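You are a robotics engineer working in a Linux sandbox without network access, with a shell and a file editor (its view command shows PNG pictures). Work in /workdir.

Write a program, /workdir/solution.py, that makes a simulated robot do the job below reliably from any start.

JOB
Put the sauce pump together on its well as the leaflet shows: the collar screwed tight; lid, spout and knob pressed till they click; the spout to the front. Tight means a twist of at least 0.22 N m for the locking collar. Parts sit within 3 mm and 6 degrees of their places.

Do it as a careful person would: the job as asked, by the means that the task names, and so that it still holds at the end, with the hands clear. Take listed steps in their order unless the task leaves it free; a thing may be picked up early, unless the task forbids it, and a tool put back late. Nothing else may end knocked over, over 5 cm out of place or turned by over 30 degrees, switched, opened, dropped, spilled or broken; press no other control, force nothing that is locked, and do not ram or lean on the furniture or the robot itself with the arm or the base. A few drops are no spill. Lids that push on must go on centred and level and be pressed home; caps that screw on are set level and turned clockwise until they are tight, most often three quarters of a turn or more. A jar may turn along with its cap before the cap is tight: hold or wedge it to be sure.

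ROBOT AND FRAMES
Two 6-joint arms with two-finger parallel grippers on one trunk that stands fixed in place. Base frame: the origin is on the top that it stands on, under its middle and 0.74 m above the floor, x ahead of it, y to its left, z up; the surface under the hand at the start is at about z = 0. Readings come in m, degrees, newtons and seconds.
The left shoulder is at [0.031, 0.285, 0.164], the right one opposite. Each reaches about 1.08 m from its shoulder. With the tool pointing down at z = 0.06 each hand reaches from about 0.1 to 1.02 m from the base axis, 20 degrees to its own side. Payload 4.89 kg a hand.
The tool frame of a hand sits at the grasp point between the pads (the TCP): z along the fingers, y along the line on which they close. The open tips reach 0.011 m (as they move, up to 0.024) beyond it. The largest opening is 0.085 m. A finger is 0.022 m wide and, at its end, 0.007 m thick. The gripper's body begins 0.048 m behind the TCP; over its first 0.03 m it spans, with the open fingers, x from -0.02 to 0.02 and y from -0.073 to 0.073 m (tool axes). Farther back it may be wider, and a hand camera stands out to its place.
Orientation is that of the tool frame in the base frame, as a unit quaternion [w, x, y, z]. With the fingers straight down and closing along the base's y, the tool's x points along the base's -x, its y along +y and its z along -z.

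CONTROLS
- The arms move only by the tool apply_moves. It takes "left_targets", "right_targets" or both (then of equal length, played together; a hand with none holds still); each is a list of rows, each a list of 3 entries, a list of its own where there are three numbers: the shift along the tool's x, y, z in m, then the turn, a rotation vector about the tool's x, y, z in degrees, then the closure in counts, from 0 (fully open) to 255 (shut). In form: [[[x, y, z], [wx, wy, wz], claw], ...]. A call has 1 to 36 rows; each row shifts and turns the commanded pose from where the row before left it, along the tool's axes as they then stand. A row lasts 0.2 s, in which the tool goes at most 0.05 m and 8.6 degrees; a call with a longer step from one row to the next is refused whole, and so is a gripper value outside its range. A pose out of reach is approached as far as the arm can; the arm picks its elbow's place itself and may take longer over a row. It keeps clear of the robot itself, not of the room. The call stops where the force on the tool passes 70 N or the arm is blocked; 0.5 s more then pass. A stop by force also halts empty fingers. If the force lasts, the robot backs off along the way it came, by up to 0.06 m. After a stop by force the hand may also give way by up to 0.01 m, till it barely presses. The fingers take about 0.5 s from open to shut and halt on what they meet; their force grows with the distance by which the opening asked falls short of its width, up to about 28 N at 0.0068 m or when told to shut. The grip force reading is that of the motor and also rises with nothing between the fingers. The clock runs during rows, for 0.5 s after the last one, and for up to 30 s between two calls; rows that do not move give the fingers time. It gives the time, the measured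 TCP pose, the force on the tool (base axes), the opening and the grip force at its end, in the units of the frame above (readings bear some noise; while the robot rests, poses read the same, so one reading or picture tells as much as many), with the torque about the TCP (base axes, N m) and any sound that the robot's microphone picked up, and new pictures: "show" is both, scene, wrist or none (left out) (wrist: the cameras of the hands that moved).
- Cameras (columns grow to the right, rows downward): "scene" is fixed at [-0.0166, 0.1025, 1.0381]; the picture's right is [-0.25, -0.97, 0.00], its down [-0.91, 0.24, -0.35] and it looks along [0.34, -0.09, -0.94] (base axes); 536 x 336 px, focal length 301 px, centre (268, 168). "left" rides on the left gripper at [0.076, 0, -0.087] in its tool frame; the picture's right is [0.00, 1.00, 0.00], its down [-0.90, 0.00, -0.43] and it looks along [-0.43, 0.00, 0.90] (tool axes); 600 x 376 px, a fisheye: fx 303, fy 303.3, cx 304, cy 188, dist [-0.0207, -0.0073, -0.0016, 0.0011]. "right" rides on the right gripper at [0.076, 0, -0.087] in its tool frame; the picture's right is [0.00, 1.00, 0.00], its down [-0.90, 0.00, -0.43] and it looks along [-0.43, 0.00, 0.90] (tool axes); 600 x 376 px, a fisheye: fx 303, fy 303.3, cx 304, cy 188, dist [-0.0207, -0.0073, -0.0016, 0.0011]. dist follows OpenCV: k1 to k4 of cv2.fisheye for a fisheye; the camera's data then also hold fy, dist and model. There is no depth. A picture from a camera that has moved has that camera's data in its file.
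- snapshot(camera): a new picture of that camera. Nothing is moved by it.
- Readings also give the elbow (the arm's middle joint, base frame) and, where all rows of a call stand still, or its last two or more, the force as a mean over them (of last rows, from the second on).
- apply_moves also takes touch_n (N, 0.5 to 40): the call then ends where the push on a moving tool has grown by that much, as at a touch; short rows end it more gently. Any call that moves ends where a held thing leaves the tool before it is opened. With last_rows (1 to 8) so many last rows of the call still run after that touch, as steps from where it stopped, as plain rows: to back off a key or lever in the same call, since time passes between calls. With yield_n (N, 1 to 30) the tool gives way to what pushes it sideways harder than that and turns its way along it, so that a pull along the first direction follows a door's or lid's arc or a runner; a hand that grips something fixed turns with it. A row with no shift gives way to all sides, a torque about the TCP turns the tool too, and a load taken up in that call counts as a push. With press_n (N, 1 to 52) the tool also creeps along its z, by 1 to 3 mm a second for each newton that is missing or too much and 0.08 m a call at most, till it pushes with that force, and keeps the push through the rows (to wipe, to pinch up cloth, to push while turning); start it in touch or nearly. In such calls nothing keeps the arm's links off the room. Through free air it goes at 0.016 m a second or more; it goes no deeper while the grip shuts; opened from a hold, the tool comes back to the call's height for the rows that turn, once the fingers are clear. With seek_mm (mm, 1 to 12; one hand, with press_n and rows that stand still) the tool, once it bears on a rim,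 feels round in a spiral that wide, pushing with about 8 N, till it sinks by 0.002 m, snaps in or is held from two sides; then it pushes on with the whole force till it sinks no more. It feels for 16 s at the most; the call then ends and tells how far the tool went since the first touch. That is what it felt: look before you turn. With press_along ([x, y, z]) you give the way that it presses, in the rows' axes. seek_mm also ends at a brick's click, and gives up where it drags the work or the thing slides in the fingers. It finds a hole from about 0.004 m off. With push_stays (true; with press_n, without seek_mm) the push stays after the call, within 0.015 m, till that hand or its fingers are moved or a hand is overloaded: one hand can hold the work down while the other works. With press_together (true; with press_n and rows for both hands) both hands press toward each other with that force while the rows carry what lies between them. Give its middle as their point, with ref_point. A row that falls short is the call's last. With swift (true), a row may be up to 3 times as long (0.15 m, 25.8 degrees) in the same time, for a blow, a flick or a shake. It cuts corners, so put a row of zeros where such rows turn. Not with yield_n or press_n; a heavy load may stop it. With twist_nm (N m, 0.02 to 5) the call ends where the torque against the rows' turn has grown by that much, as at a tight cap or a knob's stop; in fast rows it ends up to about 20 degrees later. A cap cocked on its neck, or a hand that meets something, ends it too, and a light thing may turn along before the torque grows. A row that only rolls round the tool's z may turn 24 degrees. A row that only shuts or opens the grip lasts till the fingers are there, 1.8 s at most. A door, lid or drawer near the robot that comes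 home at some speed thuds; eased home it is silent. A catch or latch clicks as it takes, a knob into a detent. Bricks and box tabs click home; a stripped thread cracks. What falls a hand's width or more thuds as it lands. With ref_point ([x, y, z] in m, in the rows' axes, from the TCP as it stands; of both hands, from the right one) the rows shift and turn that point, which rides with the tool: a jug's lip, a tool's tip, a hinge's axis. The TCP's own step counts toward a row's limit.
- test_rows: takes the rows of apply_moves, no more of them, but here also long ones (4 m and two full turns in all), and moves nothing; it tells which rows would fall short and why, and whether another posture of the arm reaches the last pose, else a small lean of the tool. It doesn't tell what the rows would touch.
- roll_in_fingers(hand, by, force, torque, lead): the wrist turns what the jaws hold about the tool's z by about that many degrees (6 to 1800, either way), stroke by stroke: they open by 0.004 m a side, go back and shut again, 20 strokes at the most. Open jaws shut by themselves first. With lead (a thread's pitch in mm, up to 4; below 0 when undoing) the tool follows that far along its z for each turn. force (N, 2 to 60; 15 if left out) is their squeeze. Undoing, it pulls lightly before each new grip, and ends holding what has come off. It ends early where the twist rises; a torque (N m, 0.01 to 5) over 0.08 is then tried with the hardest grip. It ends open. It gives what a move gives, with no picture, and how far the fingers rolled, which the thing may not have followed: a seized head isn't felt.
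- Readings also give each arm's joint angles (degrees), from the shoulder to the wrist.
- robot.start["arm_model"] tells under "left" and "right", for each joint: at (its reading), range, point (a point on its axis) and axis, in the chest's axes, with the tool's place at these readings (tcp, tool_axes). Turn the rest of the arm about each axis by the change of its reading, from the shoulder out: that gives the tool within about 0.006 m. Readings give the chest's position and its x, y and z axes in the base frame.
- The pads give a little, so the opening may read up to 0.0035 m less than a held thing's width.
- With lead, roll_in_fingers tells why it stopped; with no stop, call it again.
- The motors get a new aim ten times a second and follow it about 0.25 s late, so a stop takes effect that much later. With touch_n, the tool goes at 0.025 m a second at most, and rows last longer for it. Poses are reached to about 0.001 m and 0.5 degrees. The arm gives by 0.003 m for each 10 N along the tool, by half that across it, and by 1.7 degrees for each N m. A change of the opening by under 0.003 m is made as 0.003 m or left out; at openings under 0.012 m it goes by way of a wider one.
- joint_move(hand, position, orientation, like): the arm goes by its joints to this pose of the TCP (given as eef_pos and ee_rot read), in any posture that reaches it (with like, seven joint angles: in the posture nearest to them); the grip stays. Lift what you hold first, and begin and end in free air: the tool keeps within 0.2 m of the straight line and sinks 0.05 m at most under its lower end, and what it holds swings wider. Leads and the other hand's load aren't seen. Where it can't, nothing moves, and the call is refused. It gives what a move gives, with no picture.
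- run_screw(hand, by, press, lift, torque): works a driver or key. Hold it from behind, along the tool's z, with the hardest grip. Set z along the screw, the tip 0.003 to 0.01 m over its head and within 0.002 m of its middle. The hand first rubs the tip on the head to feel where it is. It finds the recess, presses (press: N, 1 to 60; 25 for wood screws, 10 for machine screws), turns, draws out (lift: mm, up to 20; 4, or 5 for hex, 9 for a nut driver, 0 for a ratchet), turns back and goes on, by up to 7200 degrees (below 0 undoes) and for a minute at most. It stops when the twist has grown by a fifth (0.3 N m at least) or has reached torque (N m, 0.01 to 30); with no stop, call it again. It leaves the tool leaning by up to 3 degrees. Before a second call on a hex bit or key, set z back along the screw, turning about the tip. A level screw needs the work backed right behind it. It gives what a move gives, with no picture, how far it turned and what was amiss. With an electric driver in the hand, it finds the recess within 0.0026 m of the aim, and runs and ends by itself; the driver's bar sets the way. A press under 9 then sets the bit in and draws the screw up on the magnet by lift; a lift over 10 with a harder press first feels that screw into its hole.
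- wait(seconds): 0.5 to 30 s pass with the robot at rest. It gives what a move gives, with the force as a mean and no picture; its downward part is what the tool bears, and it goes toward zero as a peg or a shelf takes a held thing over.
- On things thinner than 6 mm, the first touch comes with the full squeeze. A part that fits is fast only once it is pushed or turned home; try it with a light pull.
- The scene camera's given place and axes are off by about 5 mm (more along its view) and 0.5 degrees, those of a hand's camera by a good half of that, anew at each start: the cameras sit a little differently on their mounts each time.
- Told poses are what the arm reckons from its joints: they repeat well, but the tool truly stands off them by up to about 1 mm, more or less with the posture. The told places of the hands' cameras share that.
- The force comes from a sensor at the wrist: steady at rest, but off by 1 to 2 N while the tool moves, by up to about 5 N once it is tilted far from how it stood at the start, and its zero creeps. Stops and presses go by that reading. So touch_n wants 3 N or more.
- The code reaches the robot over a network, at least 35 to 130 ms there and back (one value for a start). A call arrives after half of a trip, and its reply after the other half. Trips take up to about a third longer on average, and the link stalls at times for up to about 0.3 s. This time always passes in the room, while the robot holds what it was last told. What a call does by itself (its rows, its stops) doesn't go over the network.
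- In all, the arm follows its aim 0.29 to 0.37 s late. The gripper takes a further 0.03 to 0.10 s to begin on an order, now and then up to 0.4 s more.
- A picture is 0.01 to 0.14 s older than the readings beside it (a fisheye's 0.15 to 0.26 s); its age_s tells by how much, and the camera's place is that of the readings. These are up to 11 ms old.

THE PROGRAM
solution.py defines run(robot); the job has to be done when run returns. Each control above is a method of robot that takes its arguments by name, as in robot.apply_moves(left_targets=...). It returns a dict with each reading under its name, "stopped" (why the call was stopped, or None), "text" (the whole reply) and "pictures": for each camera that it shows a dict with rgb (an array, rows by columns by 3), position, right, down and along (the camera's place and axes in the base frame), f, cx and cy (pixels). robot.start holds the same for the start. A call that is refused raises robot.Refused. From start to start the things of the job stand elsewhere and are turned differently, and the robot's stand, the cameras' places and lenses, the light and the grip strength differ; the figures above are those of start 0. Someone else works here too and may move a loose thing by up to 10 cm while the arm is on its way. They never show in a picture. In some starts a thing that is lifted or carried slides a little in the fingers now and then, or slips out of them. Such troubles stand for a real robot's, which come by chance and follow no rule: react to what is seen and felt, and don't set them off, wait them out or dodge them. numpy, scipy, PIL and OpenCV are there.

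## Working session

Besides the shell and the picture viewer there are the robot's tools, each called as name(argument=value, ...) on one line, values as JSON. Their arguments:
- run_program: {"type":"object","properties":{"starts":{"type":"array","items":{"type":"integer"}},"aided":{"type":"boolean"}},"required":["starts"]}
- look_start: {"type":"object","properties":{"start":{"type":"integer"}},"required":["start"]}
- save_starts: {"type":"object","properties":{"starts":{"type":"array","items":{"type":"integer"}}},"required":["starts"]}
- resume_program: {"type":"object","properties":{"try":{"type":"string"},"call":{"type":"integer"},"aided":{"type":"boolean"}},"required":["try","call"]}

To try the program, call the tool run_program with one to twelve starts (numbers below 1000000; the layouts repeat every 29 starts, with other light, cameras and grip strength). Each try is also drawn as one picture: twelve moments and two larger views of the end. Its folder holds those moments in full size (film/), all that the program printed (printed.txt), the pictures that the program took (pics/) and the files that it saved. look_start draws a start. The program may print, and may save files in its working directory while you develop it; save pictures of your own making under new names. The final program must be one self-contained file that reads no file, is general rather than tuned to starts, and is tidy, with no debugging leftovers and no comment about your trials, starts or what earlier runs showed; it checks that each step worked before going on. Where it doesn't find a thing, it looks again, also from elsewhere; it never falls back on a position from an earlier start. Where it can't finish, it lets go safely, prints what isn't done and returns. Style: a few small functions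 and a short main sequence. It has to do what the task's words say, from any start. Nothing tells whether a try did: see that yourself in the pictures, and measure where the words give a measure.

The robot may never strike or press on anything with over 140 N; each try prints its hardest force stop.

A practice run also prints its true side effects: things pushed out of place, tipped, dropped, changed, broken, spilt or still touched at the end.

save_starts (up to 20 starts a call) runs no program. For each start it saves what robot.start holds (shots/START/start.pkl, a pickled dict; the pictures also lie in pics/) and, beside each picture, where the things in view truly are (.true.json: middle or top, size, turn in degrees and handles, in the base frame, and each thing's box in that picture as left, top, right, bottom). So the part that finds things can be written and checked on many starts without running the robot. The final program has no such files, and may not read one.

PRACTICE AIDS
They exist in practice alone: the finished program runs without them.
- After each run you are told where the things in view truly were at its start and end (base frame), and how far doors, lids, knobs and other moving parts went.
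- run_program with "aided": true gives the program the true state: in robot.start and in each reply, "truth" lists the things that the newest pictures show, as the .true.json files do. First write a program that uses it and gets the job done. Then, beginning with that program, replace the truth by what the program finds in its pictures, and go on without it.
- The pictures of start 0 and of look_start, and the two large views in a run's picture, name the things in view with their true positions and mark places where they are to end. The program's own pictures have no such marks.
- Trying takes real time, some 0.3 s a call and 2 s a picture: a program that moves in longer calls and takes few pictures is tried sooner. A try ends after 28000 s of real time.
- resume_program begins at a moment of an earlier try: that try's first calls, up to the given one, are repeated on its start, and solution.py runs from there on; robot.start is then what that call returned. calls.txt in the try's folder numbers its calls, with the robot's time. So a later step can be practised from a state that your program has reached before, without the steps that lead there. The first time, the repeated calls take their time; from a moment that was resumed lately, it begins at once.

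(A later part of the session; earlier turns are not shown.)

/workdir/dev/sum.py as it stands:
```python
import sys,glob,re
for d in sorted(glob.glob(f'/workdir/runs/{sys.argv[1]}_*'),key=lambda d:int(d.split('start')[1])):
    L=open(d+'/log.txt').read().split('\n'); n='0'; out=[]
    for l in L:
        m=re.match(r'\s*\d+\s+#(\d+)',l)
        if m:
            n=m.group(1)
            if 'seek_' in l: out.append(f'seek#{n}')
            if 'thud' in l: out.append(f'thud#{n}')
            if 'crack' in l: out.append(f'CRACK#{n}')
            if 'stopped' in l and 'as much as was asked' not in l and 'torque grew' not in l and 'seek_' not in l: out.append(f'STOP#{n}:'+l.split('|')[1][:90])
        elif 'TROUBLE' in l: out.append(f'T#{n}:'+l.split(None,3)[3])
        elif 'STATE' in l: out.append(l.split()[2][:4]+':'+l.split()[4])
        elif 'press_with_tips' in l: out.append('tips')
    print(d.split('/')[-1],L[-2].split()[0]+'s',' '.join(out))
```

run_program(starts=[1,2,3,5,6,7,8,9,10,11,12,13], aided=true)

```text
start 1: the program ran to its end; ended at 1103 s after 428 calls; force stops 0; side effects: none; picture: runs/032_start1/film.png
truly, at the start (base frame, m): pump barrel middle [0.328, 0.409, 0.048], turned -9.0 degrees; valve ball middle [0.177, 0.08, 0.008], turned -1.0 degrees; pump spring middle [0.284, 0.433, 0.011], turned -84.0 degrees; pump plunger middle [0.221, 0.486, 0.061], turned -88.0 degrees; portion ring middle [0.378, -0.244, 0.008], turned 135.0 degrees; well lid middle [0.429, -0.124, 0.017], turned -81.0 degrees; locking collar middle [0.134, 0.179, 0.013], turned -29.0 degrees; spout head middle [0.066, -0.214, 0.01], turned -83.0 degrees; pump knob middle [0.139, -0.173, 0.013], turned -131.0 degrees; leaflet middle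 [0.56, 0.219, 0.133], turned -94.0 degrees; drying board middle [0.253, -0.11, 0.011], turned -90.0 degrees
truly, at the end (base frame, m): pump plunger middle [0.309, 0.15, 0.151], turned -158.0 degrees; portion ring middle [0.308, 0.15, 0.147], turned 174.0 degrees; well lid middle [0.308, 0.15, 0.109], turned -90.0 degrees; locking collar middle [0.308, 0.15, 0.127], turned -60.0 degrees; spout head middle [0.266, 0.15, 0.209], turned -90.0 degrees; pump knob middle [0.308, 0.15, 0.235], turned -116.0 degrees; leaflet middle [0.56, 0.219, 0.133], turned -94.0 degrees; drying board middle [0.224, 0.396, 0.012], turned -88.0 degrees; drying board middle [0.253, -0.11, 0.011], turned -90.0 degrees
T#150 the spring had to be gripped anew
The pump is put together.

start 2: the program did not end by itself; ended at 110 s after 34 calls; force stops 0; side effects: none; picture: runs/032_start2/film.png
truly, at the start (base frame, m): pump barrel middle [0.346, 0.234, 0.048], turned -63.0 degrees; pump spring middle [0.145, 0.043, 0.025], turned -172.0 degrees; pump plunger middle [0.251, 0.311, 0.061], turned -119.0 degrees; portion ring middle [0.401, -0.083, 0.008], turned 84.0 degrees; well lid middle [0.404, -0.212, 0.017], turned -93.0 degrees; locking collar middle [0.423, -0.358, 0.013], turned -21.0 degrees; spout head middle [0.078, -0.203, 0.01], turned -106.0 degrees; pump knob middle [0.259, -0.111, 0.013], turned -177.0 degrees; leaflet middle [0.6, 0.065, 0.133], turned -89.0 degrees
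truly, at the end (base frame, m): pump barrel middle [0.346, 0.234, 0.048], turned -63.0 degrees; pump spring middle [0.145, 0.043, 0.025], turned -172.0 degrees; pump plunger middle [0.251, 0.311, 0.061], turned -119.0 degrees; portion ring middle [0.401, -0.083, 0.008], turned 84.0 degrees; well lid middle [0.404, -0.212, 0.017], turned -93.0 degrees; locking collar middle [0.423, -0.358, 0.013], turned -21.0 degrees; spout head middle [0.078, -0.203, 0.01], turned -106.0 degrees; pump knob middle [0.259, -0.111, 0.013], turned -177.0 degrees

start 3: the program did not end by itself; ended at 112 s after 33 calls; force stops 0; side effects: none; picture: runs/032_start3/film.png
truly, at the start (base frame, m): pump barrel middle [0.143, 0.597, 0.048], turned 98.0 degrees; valve ball middle [0.259, 0.665, 0.008], turned -178.0 degrees; pump spring middle [0.337, 0.368, 0.025], turned -159.0 degrees; pump plunger middle [0.231, 0.502, 0.061], turned -110.0 degrees; portion ring middle [0.176, -0.032, 0.008], turned -15.0 degrees; well lid middle [0.397, 0.048, 0.017], turned -90.0 degrees; locking collar middle [0.381, -0.084, 0.013], turned -146.0 degrees; spout head middle [0.105, -0.155, 0.01], turned 104.0 degrees; pump knob middle [0.416, 0.15, 0.013], turned -171.0 degrees; leaflet middle [0.605, 0.29, 0.133], turned -90.0 degrees; drying board middle [0.253, -0.01, 0.011], turned -90.0 degrees
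truly, at the end (base frame, m): pump barrel middle [0.143, 0.597, 0.048], turned 98.0 degrees; valve ball middle [0.259, 0.665, 0.008], turned -178.0 degrees; pump spring middle [0.337, 0.368, 0.025], turned -159.0 degrees; pump plunger middle [0.231, 0.502, 0.061], turned -110.0 degrees; portion ring middle [0.176, -0.032, 0.008], turned -15.0 degrees; well lid middle [0.397, 0.048, 0.017], turned -90.0 degrees; locking collar middle [0.381, -0.084, 0.013], turned -146.0 degrees; spout head middle [0.105, -0.155, 0.01], turned 104.0 degrees; pump knob middle [0.416, 0.15, 0.013], turned -171.0 degrees; drying board middle [0.253, -0.01, 0.011], turned -90.0 degrees

start 5: the program did not end by itself; ended at 101 s after 33 calls; force stops 0; side effects: none; picture: runs/032_start5/film.png
truly, at the start (base frame, m): pump barrel middle [0.364, 0.011, 0.048], turned -156.0 degrees; valve ball middle [0.386, 0.102, 0.008], turned -84.0 degrees; pump spring middle [0.143, 0.269, 0.025], turned -164.0 degrees; pump plunger middle [0.318, 0.413, 0.061], turned -115.0 degrees; portion ring middle [0.292, -0.091, 0.008], turned 74.0 degrees; well lid middle [0.356, -0.29, 0.017], turned 160.0 degrees; locking collar middle [0.335, 0.164, 0.013], turned -3.0 degrees; spout head middle [0.083, -0.205, 0.01], turned 138.0 degrees; pump knob middle [0.091, 0.015, 0.013], turned 21.0 degrees; leaflet middle [0.542, 0.072, 0.133], turned -96.0 degrees
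truly, at the end (base frame, m): pump barrel middle [0.364, 0.011, 0.048], turned -156.0 degrees; pump plunger middle [0.318, 0.413, 0.061], turned -115.0 degrees; portion ring middle [0.292, -0.091, 0.008], turned 74.0 degrees; well lid middle [0.356, -0.29, 0.017], turned 160.0 degrees; locking collar middle [0.335, 0.164, 0.013], turned -3.0 degrees; spout head middle [0.083, -0.205, 0.01], turned 138.0 degrees; pump knob middle [0.091, 0.015, 0.013], turned 21.0 degrees; drying board middle [0.281, 0.332, 0.012], turned -115.0 degrees

start 6: the program ran to its end; ended at 1046 s after 439 calls; force stops 0; side effects: none; picture: runs/032_start6/film.png
truly, at the start (base frame, m): pump barrel middle [0.368, 0.301, 0.048], turned 94.0 degrees; valve ball middle [0.364, 0.07, 0.008], turned -24.0 degrees; pump spring middle [0.419, 0.447, 0.025], turned 118.0 degrees; pump plunger middle [0.244, 0.489, 0.061], turned -111.0 degrees; portion ring middle [0.088, -0.045, 0.008], turned -54.0 degrees; well lid middle [0.435, -0.109, 0.017], turned -14.0 degrees; locking collar middle [0.18, 0.198, 0.013], turned 135.0 degrees; spout head middle [0.25, -0.241, 0.01], turned 10.0 degrees; pump knob middle [0.116, 0.075, 0.021], turned -166.0 degrees; leaflet middle [0.554, 0.228, 0.133], turned -89.0 degrees; drying board middle [0.212, 0.405, 0.012], turned -111.0 degrees; drying board middle [0.178, -0.016, 0.011], turned -73.0 degrees
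truly, at the end (base frame, m): pump plunger middle [0.309, 0.15, 0.151], turned 115.0 degrees; portion ring middle [0.308, 0.15, 0.147], turned -67.0 degrees; well lid middle [0.308, 0.15, 0.109], turned 0.0 degrees; locking collar middle [0.308, 0.15, 0.127], turned 137.0 degrees; spout head middle [0.266, 0.151, 0.209], turned -92.0 degrees; pump knob middle [0.308, 0.15, 0.235], turned -108.0 degrees; leaflet middle [0.554, 0.228, 0.133], turned -89.0 degrees; drying board middle [0.178, -0.016, 0.011], turned -73.0 degrees; drying board middle [0.212, 0.405, 0.012], turned -111.0 degrees
T#193 the collar is not in the right hand
T#380 the knob is not in the left hand
The pump is put together.

start 7: the program ran to its end; ended at 1081 s after 432 calls; force stops 0; side effects: none; picture: runs/032_start7/film.png
truly, at the start (base frame, m): pump barrel middle [0.374, 0.389, 0.048], turned 148.0 degrees; valve ball middle [0.315, 0.228, 0.016], turned -111.0 degrees; pump spring middle [0.194, 0.247, 0.025], turned 159.0 degrees; pump plunger middle [0.273, 0.583, 0.061], turned -91.0 degrees; portion ring middle [0.132, -0.216, 0.008], turned 40.0 degrees; well lid middle [0.375, -0.08, 0.017], turned -137.0 degrees; locking collar middle [0.395, 0.119, 0.013], turned -94.0 degrees; spout head middle [0.115, 0.037, 0.01], turned 160.0 degrees; pump knob middle [0.308, 0.095, 0.013], turned 26.0 degrees; leaflet middle [0.602, 0.147, 0.133], turned -90.0 degrees; drying board middle [0.198, -0.001, 0.011], turned -102.0 degrees; drying board middle [0.272, 0.493, 0.012], turned -91.0 degrees
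truly, at the end (base frame, m): pump plunger middle [0.308, 0.25, 0.151], turned -171.0 degrees; portion ring middle [0.308, 0.251, 0.147], turned 95.0 degrees; well lid middle [0.308, 0.25, 0.109], turned -91.0 degrees; locking collar middle [0.308, 0.25, 0.127], turned -93.0 degrees; spout head middle [0.266, 0.25, 0.209], turned -89.0 degrees; pump knob middle [0.308, 0.25, 0.235], turned 73.0 degrees; drying board middle [0.272, 0.493, 0.012], turned -91.0 degrees; leaflet middle [0.602, 0.147, 0.133], turned -90.0 degrees; drying board middle [0.198, -0.001, 0.011], turned -102.0 degrees
The pump is put together.

start 8: the program ran to its end; ended at 944 s after 397 calls; force stops 0; side effects: none; picture: runs/032_start8/film.png
truly, at the start (base frame, m): pump barrel middle [0.388, 0.324, 0.048], turned -14.0 degrees; valve ball middle [0.429, 0.252, 0.008], turned -37.0 degrees; pump spring middle [0.429, 0.169, 0.025], turned -112.0 degrees; pump plunger middle [0.235, 0.458, 0.061], turned -105.0 degrees; portion ring middle [0.18, 0.018, 0.008], turned -14.0 degrees; well lid middle [0.379, -0.015, 0.017], turned -89.0 degrees; locking collar middle [0.341, -0.229, 0.013], turned 169.0 degrees; spout head middle [0.205, 0.117, 0.01], turned 72.0 degrees; pump knob middle [0.112, -0.186, 0.013], turned 64.0 degrees; leaflet middle [0.599, 0.231, 0.133], turned -86.0 degrees; drying board middle [0.253, -0.11, 0.011], turned -90.0 degrees
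truly, at the end (base frame, m): pump plunger middle [0.308, 0.15, 0.151], turned 63.0 degrees; portion ring middle [0.308, 0.15, 0.147], turned 9.0 degrees; well lid middle [0.308, 0.15, 0.109], turned -90.0 degrees; locking collar middle [0.308, 0.15, 0.127], turned -156.0 degrees; spout head middle [0.265, 0.148, 0.209], turned -88.0 degrees; pump knob middle [0.307, 0.15, 0.235], turned 124.0 degrees; leaflet middle [0.599, 0.231, 0.133], turned -86.0 degrees; drying board middle [0.212, 0.371, 0.012], turned -105.0 degrees; drying board middle [0.253, -0.11, 0.011], turned -90.0 degrees
The pump is put together.

start 9: the program ran to its end; ended at 1003 s after 402 calls; force stops 0; side effects: none; picture: runs/032_start9/film.png
truly, at the start (base frame, m): pump barrel middle [0.243, 0.264, 0.048], turned 148.0 degrees; valve ball middle [0.286, 0.556, 0.008], turned -114.0 degrees; pump spring middle [0.288, 0.405, 0.011], turned -178.0 degrees; pump plunger middle [0.221, 0.523, 0.061], turned -91.0 degrees; portion ring middle [0.371, -0.17, 0.008], turned -153.0 degrees; well lid middle [0.404, -0.06, 0.017], turned -4.0 degrees; locking collar middle [0.436, 0.165, 0.013], turned -133.0 degrees; spout head middle [0.152, 0.16, 0.01], turned 83.0 degrees; pump knob middle [0.209, -0.286, 0.013], turned 169.0 degrees; leaflet middle [0.606, 0.178, 0.133], turned -92.0 degrees; drying board middle [0.253, -0.11, 0.011], turned -90.0 degrees
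truly, at the end (base frame, m): pump plunger middle [0.308, 0.15, 0.152], turned -60.0 degrees; portion ring middle [0.308, 0.15, 0.149], turned -122.0 degrees; well lid middle [0.308, 0.15, 0.11], turned -1.0 degrees; locking collar middle [0.308, 0.15, 0.129], turned -148.0 degrees; spout head middle [0.265, 0.15, 0.21], turned -90.0 degrees; pump knob middle [0.307, 0.15, 0.236], turned -161.0 degrees; leaflet middle [0.606, 0.178, 0.133], turned -92.0 degrees; drying board middle [0.253, -0.11, 0.011], turned -90.0 degrees
T#127 the spring is not in the right hand
The pump is put together.

start 10: the program ran to its end; ended at 1123 s after 312 calls; force stops 0; side effects: none; picture: runs/032_start10/film.png
truly, at the start (base frame, m): pump barrel middle [0.314, 0.237, 0.048], turned -143.0 degrees; valve ball middle [0.416, 0.178, 0.008], turned -11.0 degrees; pump spring middle [0.115, 0.198, 0.025], turned -92.0 degrees; pump plunger middle [0.236, 0.481, 0.061], turned -97.0 degrees; portion ring middle [0.303, -0.05, 0.008], turned 158.0 degrees; well lid middle [0.384, -0.164, 0.017], turned -167.0 degrees; locking collar middle [0.114, 0.086, 0.013], turned 18.0 degrees; spout head middle [0.101, -0.249, 0.01], turned -94.0 degrees; pump knob middle [0.154, -0.007, 0.013], turned 99.0 degrees; leaflet middle [0.526, 0.197, 0.133], turned -101.0 degrees; drying board middle [0.203, -0.16, 0.011], turned -90.0 degrees
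truly, at the end (base frame, m): pump barrel middle [0.259, 0.1, 0.088], turned -172.0 degrees; valve ball middle [0.416, 0.178, 0.008], turned -11.0 degrees; pump spring middle [0.115, 0.198, 0.025], turned -92.0 degrees; pump plunger middle [0.236, 0.481, 0.061], turned -97.0 degrees; portion ring middle [0.303, -0.05, 0.008], turned 158.0 degrees; well lid middle [0.258, 0.1, 0.109], turned -90.0 degrees; locking collar middle [0.114, 0.086, 0.013], turned 18.0 degrees; spout head middle [0.101, -0.249, 0.01], turned -94.0 degrees; pump knob middle [0.154, -0.007, 0.013], turned 99.0 degrees; drying board middle [0.225, 0.391, 0.012], turned -97.0 degrees; leaflet middle [0.526, 0.197, 0.133], turned -101.0 degrees; drying board middle [0.203, -0.16, 0.011], turned -90.0 degrees
T#142 the ball was not found
T#181 the ball was not found
T#222 the ball was not found
T#260 the ball was not found
T#312 the ball was not found
Not done: the ball was not found. Still to fit: ball, spring, plunger, collar, ring, spout, knob.

start 11: the program ran to its end; ended at 1158 s after 450 calls; force stops 0; side effects: none; picture: runs/032_start11/film.png
truly, at the start (base frame, m): pump barrel middle [0.412, 0.316, 0.048], turned 60.0 degrees; valve ball middle [0.339, 0.342, 0.008], turned -39.0 degrees; pump spring middle [0.039, 0.24, 0.025], turned 132.0 degrees; pump plunger middle [0.2, 0.37, 0.061], turned -86.0 degrees; portion ring middle [0.159, 0.036, 0.008], turned -63.0 degrees; well lid middle [0.341, -0.358, 0.017], turned -28.0 degrees; locking collar middle [0.369, -0.047, 0.013], turned -138.0 degrees; spout head middle [0.057, -0.219, 0.01], turned 132.0 degrees; pump knob middle [0.084, -0.037, 0.013], turned -107.0 degrees; leaflet middle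 [0.535, 0.058, 0.133], turned -89.0 degrees
truly, at the end (base frame, m): pump plunger middle [0.258, 0.049, 0.151], turned 171.0 degrees; portion ring middle [0.258, 0.05, 0.147], turned -47.0 degrees; well lid middle [0.258, 0.05, 0.109], turned 0.0 degrees; locking collar middle [0.258, 0.05, 0.127], turned -132.0 degrees; spout head middle [0.216, 0.049, 0.209], turned -89.0 degrees; pump knob middle [0.258, 0.049, 0.235], turned -90.0 degrees; leaflet middle [0.535, 0.058, 0.133], turned -89.0 degrees; drying board middle [0.206, 0.28, 0.012], turned -86.0 degrees; drying board middle [0.203, -0.21, 0.011], turned -90.0 degrees
T#144 the spring had to be gripped anew
The pump is put together.

start 12: the program ran to its end; ended at 900 s after 380 calls; force stops 0; side effects: none; picture: runs/032_start12/film.png
truly, at the start (base frame, m): pump barrel middle [0.449, 0.263, 0.048], turned -93.0 degrees; valve ball middle [0.317, -0.16, 0.008], turned -58.0 degrees; pump spring middle [0.144, 0.254, 0.025], turned 134.0 degrees; pump plunger middle [0.278, 0.29, 0.061], turned -90.0 degrees; portion ring middle [0.376, -0.401, 0.008], turned 31.0 degrees; well lid middle [0.372, -0.269, 0.017], turned -91.0 degrees; locking collar middle [0.108, 0.031, 0.013], turned 165.0 degrees; spout head middle [0.383, -0.544, 0.01], turned -65.0 degrees; pump knob middle [0.432, -0.022, 0.013], turned 103.0 degrees; leaflet middle [0.612, -0.076, 0.133], turned -94.0 degrees; drying board middle [0.278, 0.2, 0.012], turned -90.0 degrees
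truly, at the end (base frame, m): pump plunger middle [0.308, -0.05, 0.151], turned -19.0 degrees; portion ring middle [0.308, -0.05, 0.147], turned 46.0 degrees; well lid middle [0.308, -0.05, 0.109], turned -90.0 degrees; locking collar middle [0.308, -0.05, 0.127], turned 169.0 degrees; spout head middle [0.265, -0.051, 0.209], turned -89.0 degrees; pump knob middle [0.308, -0.05, 0.235], turned 88.0 degrees; leaflet middle [0.612, -0.076, 0.133], turned -94.0 degrees; drying board middle [0.253, -0.31, 0.011], turned -90.0 degrees; drying board middle [0.278, 0.2, 0.012], turned -90.0 degrees
The pump is put together.

start 13: the program ran to its end; ended at 986 s after 404 calls; force stops 0; side effects: none; picture: runs/032_start13/film.png
truly, at the start (base frame, m): pump barrel middle [0.111, 0.003, 0.048], turned 27.0 degrees; valve ball middle [0.397, -0.075, 0.008], turned 0.0 degrees; pump spring middle [0.329, 0.096, 0.025], turned 70.0 degrees; pump plunger middle [0.24, 0.317, 0.061], turned -91.0 degrees; portion ring middle [0.468, -0.35, 0.008], turned 17.0 degrees; well lid middle [0.394, -0.225, 0.017], turned 149.0 degrees; locking collar middle [0.198, -0.084, 0.013], turned 102.0 degrees; spout head middle [0.283, -0.454, 0.01], turned 28.0 degrees; pump knob middle [0.358, -0.357, 0.013], turned -18.0 degrees; leaflet middle [0.604, -0.026, 0.133], turned -92.0 degrees
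truly, at the end (base frame, m): pump plunger middle [0.308, -0.05, 0.152], turned -49.0 degrees; portion ring middle [0.308, -0.05, 0.149], turned 63.0 degrees; well lid middle [0.308, -0.05, 0.11], turned 180.0 degrees; locking collar middle [0.308, -0.05, 0.129], turned 111.0 degrees; spout head middle [0.265, -0.051, 0.21], turned -89.0 degrees; pump knob middle [0.308, -0.05, 0.236], turned 43.0 degrees; leaflet middle [0.604, -0.026, 0.133], turned -92.0 degrees; drying board middle [0.238, 0.227, 0.012], turned -91.0 degrees; drying board middle [0.253, -0.31, 0.011], turned -90.0 degrees
T#348 the knob has moved
The pump is put together.
```

```bash
cd /workdir && free -m && nproc && wc -l src/*.py && python3 dev/sum.py 032 | cut -c1-220
```

```text
               total        used        free      shared  buff/cache   available
Mem:            3984         357        3374          13         477        3626
Swap:              0           0           0
2
   81 src/10_math.py
  110 src/20_arm.py
  178 src/30_rig.py
   97 src/40_view.py
  210 src/50_shape.py
   58 src/60_parts.py
  143 src/65_find.py
  196 src/70_look.py
  109 src/75_plan.py
  147 src/80_handle.py
  222 src/85_job.py
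 1551 total
032_start1 1993s surv:35 lid:67 barr:94 thud#114 ball:116 T#150:the spring had to be gripped anew spri:185 plun:211 coll:252 scre:283 ring:325 seek#360 spou:374 knob:408
032_start2 229s 
032_start3 195s 
032_start5 224s 
032_start6 1850s surv:33 lid:65 barr:93 ball:116 spri:138 plun:167 STOP#193: stopped in row 6 (right hand): the held thing left the tool; the commanded pose is now th T#193:the collar is not in the right hand coll:239 sc
032_start7 2042s surv:34 lid:92 barr:119 thud#139 ball:141 seek#166 spri:170 plun:198 coll:237 scre:282 ring:324 seek#360 spou:376 knob:412
032_start8 1843s surv:33 lid:62 barr:89 thud#109 ball:111 spri:133 plun:160 coll:200 scre:239 ring:280 spou:331 seek#353 knob:377
032_start9 1812s surv:34 lid:66 barr:93 thud#114 ball:116 T#127:the spring is not in the right hand spri:155 plun:184 coll:224 scre:256 ring:297 spou:349 knob:382
032_start10 1849s surv:34 lid:65 barr:92 T#141:the ball was not found T#180:the ball was not found T#221:the ball was not found T#259:the ball was not found T#311:the ball was not found
032_start11 2096s surv:33 lid:63 barr:91 ball:113 T#144:the spring had to be gripped anew seek#165 spri:169 plun:197 coll:237 STOP#281: stopped in row 5 (right hand): the held thing left the tool; the commanded pose is n
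032_start12 1664s surv:34 lid:66 barr:94 thud#115 ball:117 spri:141 plun:166 coll:206 scre:237 ring:277 spou:326 knob:360
032_start13 1857s surv:35 lid:67 barr:94 ball:117 spri:141 plun:167 seek#202 coll:210 scre:252 ring:292 spou:342 T#347:the knob has moved knob:384
```

```bash
cd /workdir && cat src/10_math.py src/20_arm.py src/30_rig.py
```

```text
import collections
import contextlib
import functools
import itertools

import cv2
import numpy as np
from scipy.ndimage import distance_transform_edt
from scipy.spatial.transform import Rotation

X, Y, Z = np.eye(3)
SIDES = ("left", "right")


class Trouble(Exception):
    """A step did not go as planned."""


# ---------------------------------------------------------------- poses (4 x 4 matrices)

def pose(rotation=np.eye(3), position=(0, 0, 0)):
    result = np.eye(4)
    result[:3, :3], result[:3, 3] = rotation, position
    return result


def shift(x=0.0, y=0.0, z=0.0):
    return pose(position=(x, y, z))


def turn(axis, degrees):
    return pose(Rotation.from_rotvec(np.multiply(axis, degrees), degrees=True).as_matrix())


def nudge(step):
    """The pose of a shift (m) and a rotation vector (radians)."""
    return pose(cv2.Rodrigues(np.asarray(step[3:], float))[0], step[:3])


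def inverse(frame):
    return pose(frame[:3, :3].T, -frame[:3, :3].T @ frame[:3, 3])


def mapped(frame, points):
    return points @ np.swapaxes(frame[..., :3, :3], -1, -2) + frame[..., None, :3, 3]


def length(vectors):
    return np.sqrt(dot(vectors, vectors))


def dot(a, b):
    return np.einsum("...i,...i->...", a, b)


def unit(vectors):
    return vectors / np.maximum(length(vectors), 1e-12)[..., None]


def rotation_between(a, b):
    """The rotation vector (degrees, in a's axes) that turns pose a to pose b."""
    return Rotation.from_matrix(a[:3, :3].T @ b[:3, :3]).as_rotvec(degrees=True)


def tilt_of(frame):
    return np.degrees(np.arccos(np.clip(frame[2, 2], -1, 1)))


def yaw_of(frame):
    return np.degrees(np.arctan2(frame[1, 0], frame[0, 0]))


def line(a, b, step=0.04, angle=7.0):
    """Poses on the straight way from a (left out) to b."""
    offset, rotation = b[:3, 3] - a[:3, 3], rotation_between(a, b)
    count = int(max(1, np.ceil(length(offset) / step), np.ceil(length(rotation) / angle)))
    return [shift(*offset * part) @ a @ turn(rotation, part) for part in np.arange(1, count + 1) / count]


DOWN = turn(Y, 180)
YAWS = np.array([turn(Z, yaw) for yaw in range(0, 360, 15)])


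# ---------------------------------------------------------------- the arms and what they must keep clear of

MIRROR = {"right": np.ones(4), "left": np.array([1.0, -1, 1, 1])}
SHOULDER = np.array([0.06, -0.42, 0.164])
UPPER_ARM, FOREARM, WRIST_SIDE, WRIST_LINK, HAND = 0.425, 0.392, 0.134, 0.1, 0.242
JOINT_RANGE = np.array([[-165, -90, 10, -60, 14, -168], [165, 105, 160, 268, 166, 168]])
WIDEST, ROOMY = 0.085, 0.025


def joints_for(side, tools):
    """Joint angles (degrees) for tool poses, NaN where they are out of reach. The left arm mirrors the right."""
    tools = np.asarray(tools) * np.outer(MIRROR[side], MIRROR[side])
    tool_x, tool_z = tools[..., :3, 0], tools[..., :3, 2]
    wrist = tools[..., :3, 3] - HAND * tool_z - SHOULDER
    with np.errstate(invalid="ignore", divide="ignore"):
        swing = np.arctan2(wrist[..., 1], wrist[..., 0]) - np.arcsin(WRIST_SIDE / length(wrist[..., :2]))
        ahead = np.stack([np.cos(swing), np.sin(swing), 0 * swing], -1)
        aside = np.cross(Z, ahead)
        link = unit(np.cross(tool_z, aside))
        forward, upward = dot(wrist - WRIST_LINK * link, ahead), (wrist - WRIST_LINK * link)[..., 2]
        elbow = np.arccos((forward ** 2 + upward ** 2 - UPPER_ARM ** 2 - FOREARM ** 2) / (2 * UPPER_ARM * FOREARM))
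        lift = np.arctan2(forward, upward) - np.arctan2(FOREARM * np.sin(elbow), UPPER_ARM + FOREARM * np.cos(elbow))
        pitch = lift + elbow + np.arctan2(link[..., 2], dot(link, ahead))
        roll = np.arctan2(dot(np.cross(-link, tool_x), tool_z), dot(-link, tool_x))
        angles = np.degrees(np.stack([swing, lift, elbow, pitch, np.arccos(dot(tool_z, aside)), roll], -1))
        within = ((angles >= JOINT_RANGE[0]) & (angles <= JOINT_RANGE[1])).all(-1, keepdims=True)
    return np.where(within, angles, np.nan)


def posture(side, joints):
    """Tool poses and the centres of the spheres that wrap the arm's links, for rows of joint angles."""
    swing, lift, elbow, pitch, bend, roll = np.radians(np.atleast_2d(joints)).T[..., None]
    ahead = np.cos(swing) * X + np.sin(swing) * Y
    aside = np.cross(Z, ahead)
    upper, fore, link = (np.sin(a) * ahead + np.cos(a) * Z for a in (lift, lift + elbow, lift + elbow - pitch + np.pi / 2))
    tool_z = np.cos(bend) * aside + np.sin(bend) * np.cross(aside, link)
    tool_x = -np.cos(roll) * link - np.sin(roll) * np.cross(tool_z, link)
    base = SHOULDER + 0 * ahead
    knee = base + UPPER_ARM * upper
    first = knee + FOREARM * fore
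    second = first + WRIST_SIDE * aside
    third = second + WRIST_LINK * link
    ends = [(base - 0.12 * Z, base + 0.02 * Z), (base, base + 0.16 * aside), (base + 0.138 * aside, knee + 0.138 * aside),
            (knee + 0.16 * aside, knee), (knee, first), (first - 0.015 * aside, second),
            (second - 0.02 * link, third), (third - 0.02 * tool_z, third + 0.11 * tool_z)]
    centres = np.concatenate([np.linspace(a, b, count, axis=1) for (a, b), count in zip(ends, LINK_SPHERES)], 1)
    tools = np.tile(np.eye(4), (len(base), 1, 1))
    tools[:, :3] = np.stack([tool_x, np.cross(tool_z, tool_x), tool_z, third + HAND * tool_z], -1)
    return tools * np.outer(MIRROR[side], MIRROR[side]), centres * MIRROR[side][:3]


LINK_SPHERES = (4, 6, 11, 5, 10, 5, 4, 5)
LINK_RADII = np.repeat((0.072, 0.066, 0.086, 0.07, 0.056, 0.05, 0.05, 0.046), LINK_SPHERES)
INNER_SPHERES, OUTER_SPHERES = sum(LINK_SPHERES[:3]), sum(LINK_SPHERES[:6])


def tip_reach(opening):
    """How far the finger tips stand out beyond the TCP."""
    return np.sqrt(0.0575 ** 2 - (opening / 2 - 0.0057) ** 2) - 0.033


def hand_spheres(opening):
    """Spheres (x, y, z, radius in the tool frame) that wrap the fingers, their links, the palm and, last, what is bolted on."""
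    half, tip = opening / 2, tip_reach(opening)
    crank = np.radians(33) - np.arcsin((half - 0.0057) / 0.0575)
    knuckle = (0.0306 + 0.032 * np.cos(crank), 0.032 * np.sin(crank) - 0.083)
    chains = [((half + 0.0035, tip - 0.0035), (half + 0.0035, tip - 0.0035), 1, 0.0035, (-0.008, 0, 0.008)),
              ((half + 0.0068, tip - 0.012), (half + 0.0068, tip - 0.034), 4, 0.0068, (-0.0055, 0.0055)),
              ((half + 0.009, tip - 0.043), (0.018, -0.06), 3, 0.008, (-0.01, 0.01)),
              ((half + 0.026, tip - 0.0485), knuckle, 8, 0.006, (-0.0095, 0.0095)),
              ((0.007, -0.066), (0.028, -0.082), 2, 0.018, (0,))]
    gripper = [(x, side * y, z, radius) for first, last, count, radius, offsets in chains
               for y, z in np.linspace(first, last, count) for x in offsets for side in (1, -1)]
    return np.array(gripper + [(0, 0, -0.1, 0.03), (0.083, 0, -0.1, 0.025), (0.052, 0, -0.116, 0.016), (-0.043, 0, -0.099, 0.02)])


def block(frame, half_x, half_y, half_z, corner=0.0):
    """An obstacle: a box round the frame's origin, its upright edges rounded by corner."""
    return inverse(frame), np.array([half_x - corner, half_y - corner]), half_z, corner


def distance_to(obstacle, points):
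    to_local, half, half_z, corner = obstacle
    local = np.abs(points @ to_local[:3, :3].T + to_local[:3, 3])
    flat = local[..., :2] - half
    both = np.stack([length(np.maximum(flat, 0)) + np.minimum(flat.max(-1), 0) - corner, local[..., 2] - half_z], -1)
    return length(np.maximum(both, 0)) + np.minimum(both.max(-1), 0)


def gap_to(obstacles, centres, radii):
    """For each row of spheres, the least gap to the obstacles, or ROOMY if that is less."""
    gaps, middle = np.full(len(centres), ROOMY), centres.mean(0)
    reach = length(centres - middle).max(0) + radii + ROOMY
    for obstacle in obstacles:
        near = distance_to(obstacle, middle) < reach
        if near.any():
            gaps = np.minimum(gaps, (distance_to(obstacle, centres[:, near]) - radii[near]).min(-1))
    return gaps


def gap_between(centres, radii, other_centres, other_radii):
    square = dot(centres, centres)[..., None] + dot(other_centres, other_centres)[..., None, :]
    square = square - 2 * centres @ np.swapaxes(other_centres, -1, -2)
    return (np.sqrt(np.maximum(square, 0)) - radii[:, None] - other_radii).min((-1, -2))


MAST = [block(shift(z=0.05), 0.055, 0.055, 0.06, 0.055), block(shift(-0.035, 0, 0.12), 0.1, 0.028, 0.025),
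        block(shift(-0.078, 0, 0.46) @ turn(Y, -13), 0.035, 0.035, 0.37, 0.035), block(shift(-0.12, 0, 0.89), 0.09, 0.1, 0.1)]


class Arm:
    """One arm: its readings, what it holds, and moves that keep clear of the room and of the other arm."""

    def __init__(self, robot, side, reading, obstacles):
        self.robot, self.side, self.reading, self.obstacles = robot, side, reading, obstacles
        self.other, self.claw, self.clicked = None, 0, False
        self.part, self.held = None, None
        self.mount, self.offset = np.eye(4), np.eye(4)

    def read(self, name):
        return np.array(self.reading[f"{self.side}_{name}"], float)

    @property
    def tool(self):
        return self.offset @ pose(Rotation.from_quat(np.roll(self.read("ee_rot"), -1)).as_matrix(), self.read("eef_pos"))

    @property
    def joints(self):
        return np.delete(self.read("joint angles"), 2)

    @property
    def roll(self):
        """The angle of the last joint about the tool's z."""
        return self.joints[5] * MIRROR[self.side][1]

    @property
    def opening(self):
        return float(np.clip(self.read("opening"), 0, WIDEST))

    def spheres(self, joints, hand=None, load=True):
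        """Centres and radii of all spheres of the arm; hand replaces those of the gripper and its load."""
        if hand is None:
            hand = hand_spheres(self.opening)
            if load and self.part:
                wrap = KINDS[self.part].spheres
                hand = np.vstack([hand, np.c_[mapped(self.held, wrap[:, :3]), wrap[:, 3]]])
        tools, links = posture(self.side, joints)
        return np.concatenate([links, mapped(tools, hand[:, :3])], 1), np.r_[LINK_RADII, hand[:, 3]]

    def clearance(self, joints, hand=None, ignore=()):
        """For each row of joint angles, the least gap to the room and the arm itself; -1 if out of reach."""
        joints = np.atleast_2d(joints)
        gaps, valid = np.full(len(joints), -1.0), ~np.isnan(joints[:, 0])
        if valid.any():
            centres, radii = self.spheres(joints[valid], hand)
            other_base = block(shift(*SHOULDER * MIRROR[self.other.side][:3] - 0.04 * Z), 0.08, 0.08, 0.13, 0.08)
            known = [part for name, parts in self.obstacles.items() if name not in ignore for part in parts]
            inner, forearm = slice(INNER_SPHERES), slice(INNER_SPHERES, OUTER_SPHERES - 5)
            outer, gripper, moving = slice(OUTER_SPHERES, None), slice(len(LINK_RADII), None), slice(LINK_SPHERES[0], None)
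            gaps[valid] = np.min([gap_between(centres[:, outer], radii[outer], centres[:, inner], radii[inner]),
                                  gap_between(centres[:, gripper], radii[gripper], centres[:, forearm], radii[forearm]),
                                  gap_to([*MAST, other_base, *known], centres[:, moving], radii[moving])], 0)
        return gaps

    def gap_to_other(self, joints, other_joints):
        return gap_between(*self.spheres(joints), *self.other.spheres(other_joints)) - 0.012

    def detours(self, start, goal, tries):
        """Ways (rows of joint angles) from start to goal: the straight one, higher ones, then some by chance."""
        def raised(joints, height):
            tool = posture(self.side, joints)[0][0]
            return joints_for(self.side, shift(z=max(height - tool[2, 3], 0.03)) @ tool)

        rng, options = np.random.default_rng(0), [[]]
        for height in (0.2, 0.28, 0.36, 0.46):
            options += [[raised(start, height)], [raised(goal, height)], [raised(start, height), raised(goal, height)]]
        for _ in range(tries):
            middle = np.clip((start + goal) / 2 + rng.normal(size=6) * (30, 20, 25, 20, 10, 40), *JOINT_RANGE)
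            options += [[middle], [raised(start, 0.3), middle, raised(goal, 0.3)]]
        for corners in ([start, *vias, goal] for vias in options if not np.isnan(vias).any()):
            yield np.vstack([np.linspace(a, b, 2 + int(np.abs((b - a) / (1.5, 1.5, 2, 3, 3, 6)).max()))
                             for a, b in zip(corners, corners[1:])])

    def route(self, start, goal, other_joints, tries=0):
        """Joint angles along a free way from start to goal, high and with room to spare if can be; or None."""
        best, best_grade = None, 0
        for count, path in enumerate(self.detours(start, goal, tries)):
            if best_grade == 4 or (best_grade and count > 12):
                break
            gaps = np.minimum(self.clearance(path), self.gap_to_other(path, other_joints))
            hand = self.spheres(path)[0][:, len(LINK_RADII):]
            lows, away = hand[..., 2].min(1), hand.mean(1)[:, None] - hand.mean(1)[[0, -1]]
            needed = (gaps[[0, -1]] - 0.002 + 0.1 * length(away)).min(1)
            high = (lows > np.minimum((lows[[0, -1]] - 0.02 + 1.5 * length(away[..., :2])).min(1), 0.125)).all()
            grade = (gaps >= np.minimum(needed, 0.006)).all() * (1 + 2 * high + (gaps >= np.minimum(needed, 0.018)).all())
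            if grade > best_grade:
                best, best_grade = path, grade
        return best

    def call(self, control, **arguments):
        reply = getattr(self.robot, control)(**arguments)
        self.reading.update(reply)
        self.clicked |= any(sound in reply["text"].partition("heard")[2] for sound in ("snap", "click"))
        return reply

    def rows(self, rows, **options):
        return self.call("apply_moves", **{f"{self.side}_targets": rows}, **options)

    def still(self, count):
        return [[[0, 0, 0], [0, 0, 0], self.claw]] * count

    def open_to(self, opening):
        self.claw = int(np.clip(255 * (1 - opening / WIDEST), 0, 255))
        self.rows(self.still(3))

    def follow(self, poses, rest=0, **options):
        """Move through the poses; returns the reply of the last call."""
        poses = [self.tool] + list(poses)
        rows = [[(inverse(a) @ b)[:3, 3].tolist(), rotation_between(a, b).tolist(), self.claw] for a, b in zip(poses, poses[1:])]
        rows += self.still(rest)
        for first in range(0, len(rows), 36):
            reply = self.rows(rows[first:first + 36], **options)
            if reply["stopped"]:
                break
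        return reply

    def glide(self, goal, step=0.015, **options):
        """Move straight to goal."""
        return self.follow(line(self.tool, goal, step), rest=2, **options)

    def rise(self, height, step=0.015, **options):
        """Move straight up, or down if height is below 0."""
        return self.glide(shift(z=height) @ self.tool, step, **options)

    def roll_to(self, angle, **options):
        by = angle - self.roll
        count = 1 + int(abs(by) / 15)
        return self.rows([[[0, 0, 0], [0, 0, by / count], self.claw]] * count + self.still(2), **options)

    def run_path(self, path, goal=None):
        tools = list(posture(self.side, path)[0])
        poses = [self.tool]
        for tool, after in zip(tools[1:-1], tools[2:]):
            if len(line(poses[-1], after)) > 1:
                poses += line(poses[-1], tool)
        poses += line(poses[-1], tools[-1] if goal is None else goal)
        reply = self.follow(poses[1:], rest=2)
        if reply["stopped"] or length(self.tool[:3, 3] - poses[-1][:3, 3]) > 0.01:
            raise Trouble(f"the {self.side} arm did not get through: {reply['stopped']}")

    def way_to(self, goal, then=()):
        """The paths of the other arm (None if it may stay) and of this one to goal, with room for the poses in then."""
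        wanted = joints_for(self.side, [goal, *then])
        if np.isnan(wanted[0, 0]):
            return None
        wanted = wanted[~np.isnan(wanted[:, 0])]
        parks = sorted(PARKS, key=lambda park: np.abs((park - self.other.joints) * (3, 1, 1, 0, 0, 0)).sum())
        attempts = 0
        for park in [None] + parks * (self.other.part is None):
            there = self.other.joints if park is None else np.r_[park[:5], self.other.joints[5]]
            if self.gap_to_other(wanted, there).min() < 0.008:
                continue
            if park is not None and min(self.other.clearance(there), self.gap_to_other(self.joints, there)) < 0.008:
                continue
            aside = None if park is None else self.other.route(self.other.joints, there, self.joints, tries=10)
            path = self.route(self.joints, wanted[0], there, tries=10 + 10 * attempts) if park is None or aside is not None else None
            if path is not None:
                return aside, path
            attempts += 1
            if attempts > 6:
                break
        return None

    def travel(self, goal, then=()):
        """Go to goal, the other arm making room first if need be. False if there is no free way."""
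        way = self.way_to(goal, then)
        if way is None:
            return False
        if way[0] is not None:
            self.other.run_path(way[0])
        self.run_path(way[1], goal)
        return True


PARKS = [np.array([swing, lift, elbow, lift + elbow, 90, 0]) for swing in range(-90, 61, 15)
         for lift, elbow in ((-15, 100), (-25, 70), (-45, 115), (15, 65))]
```

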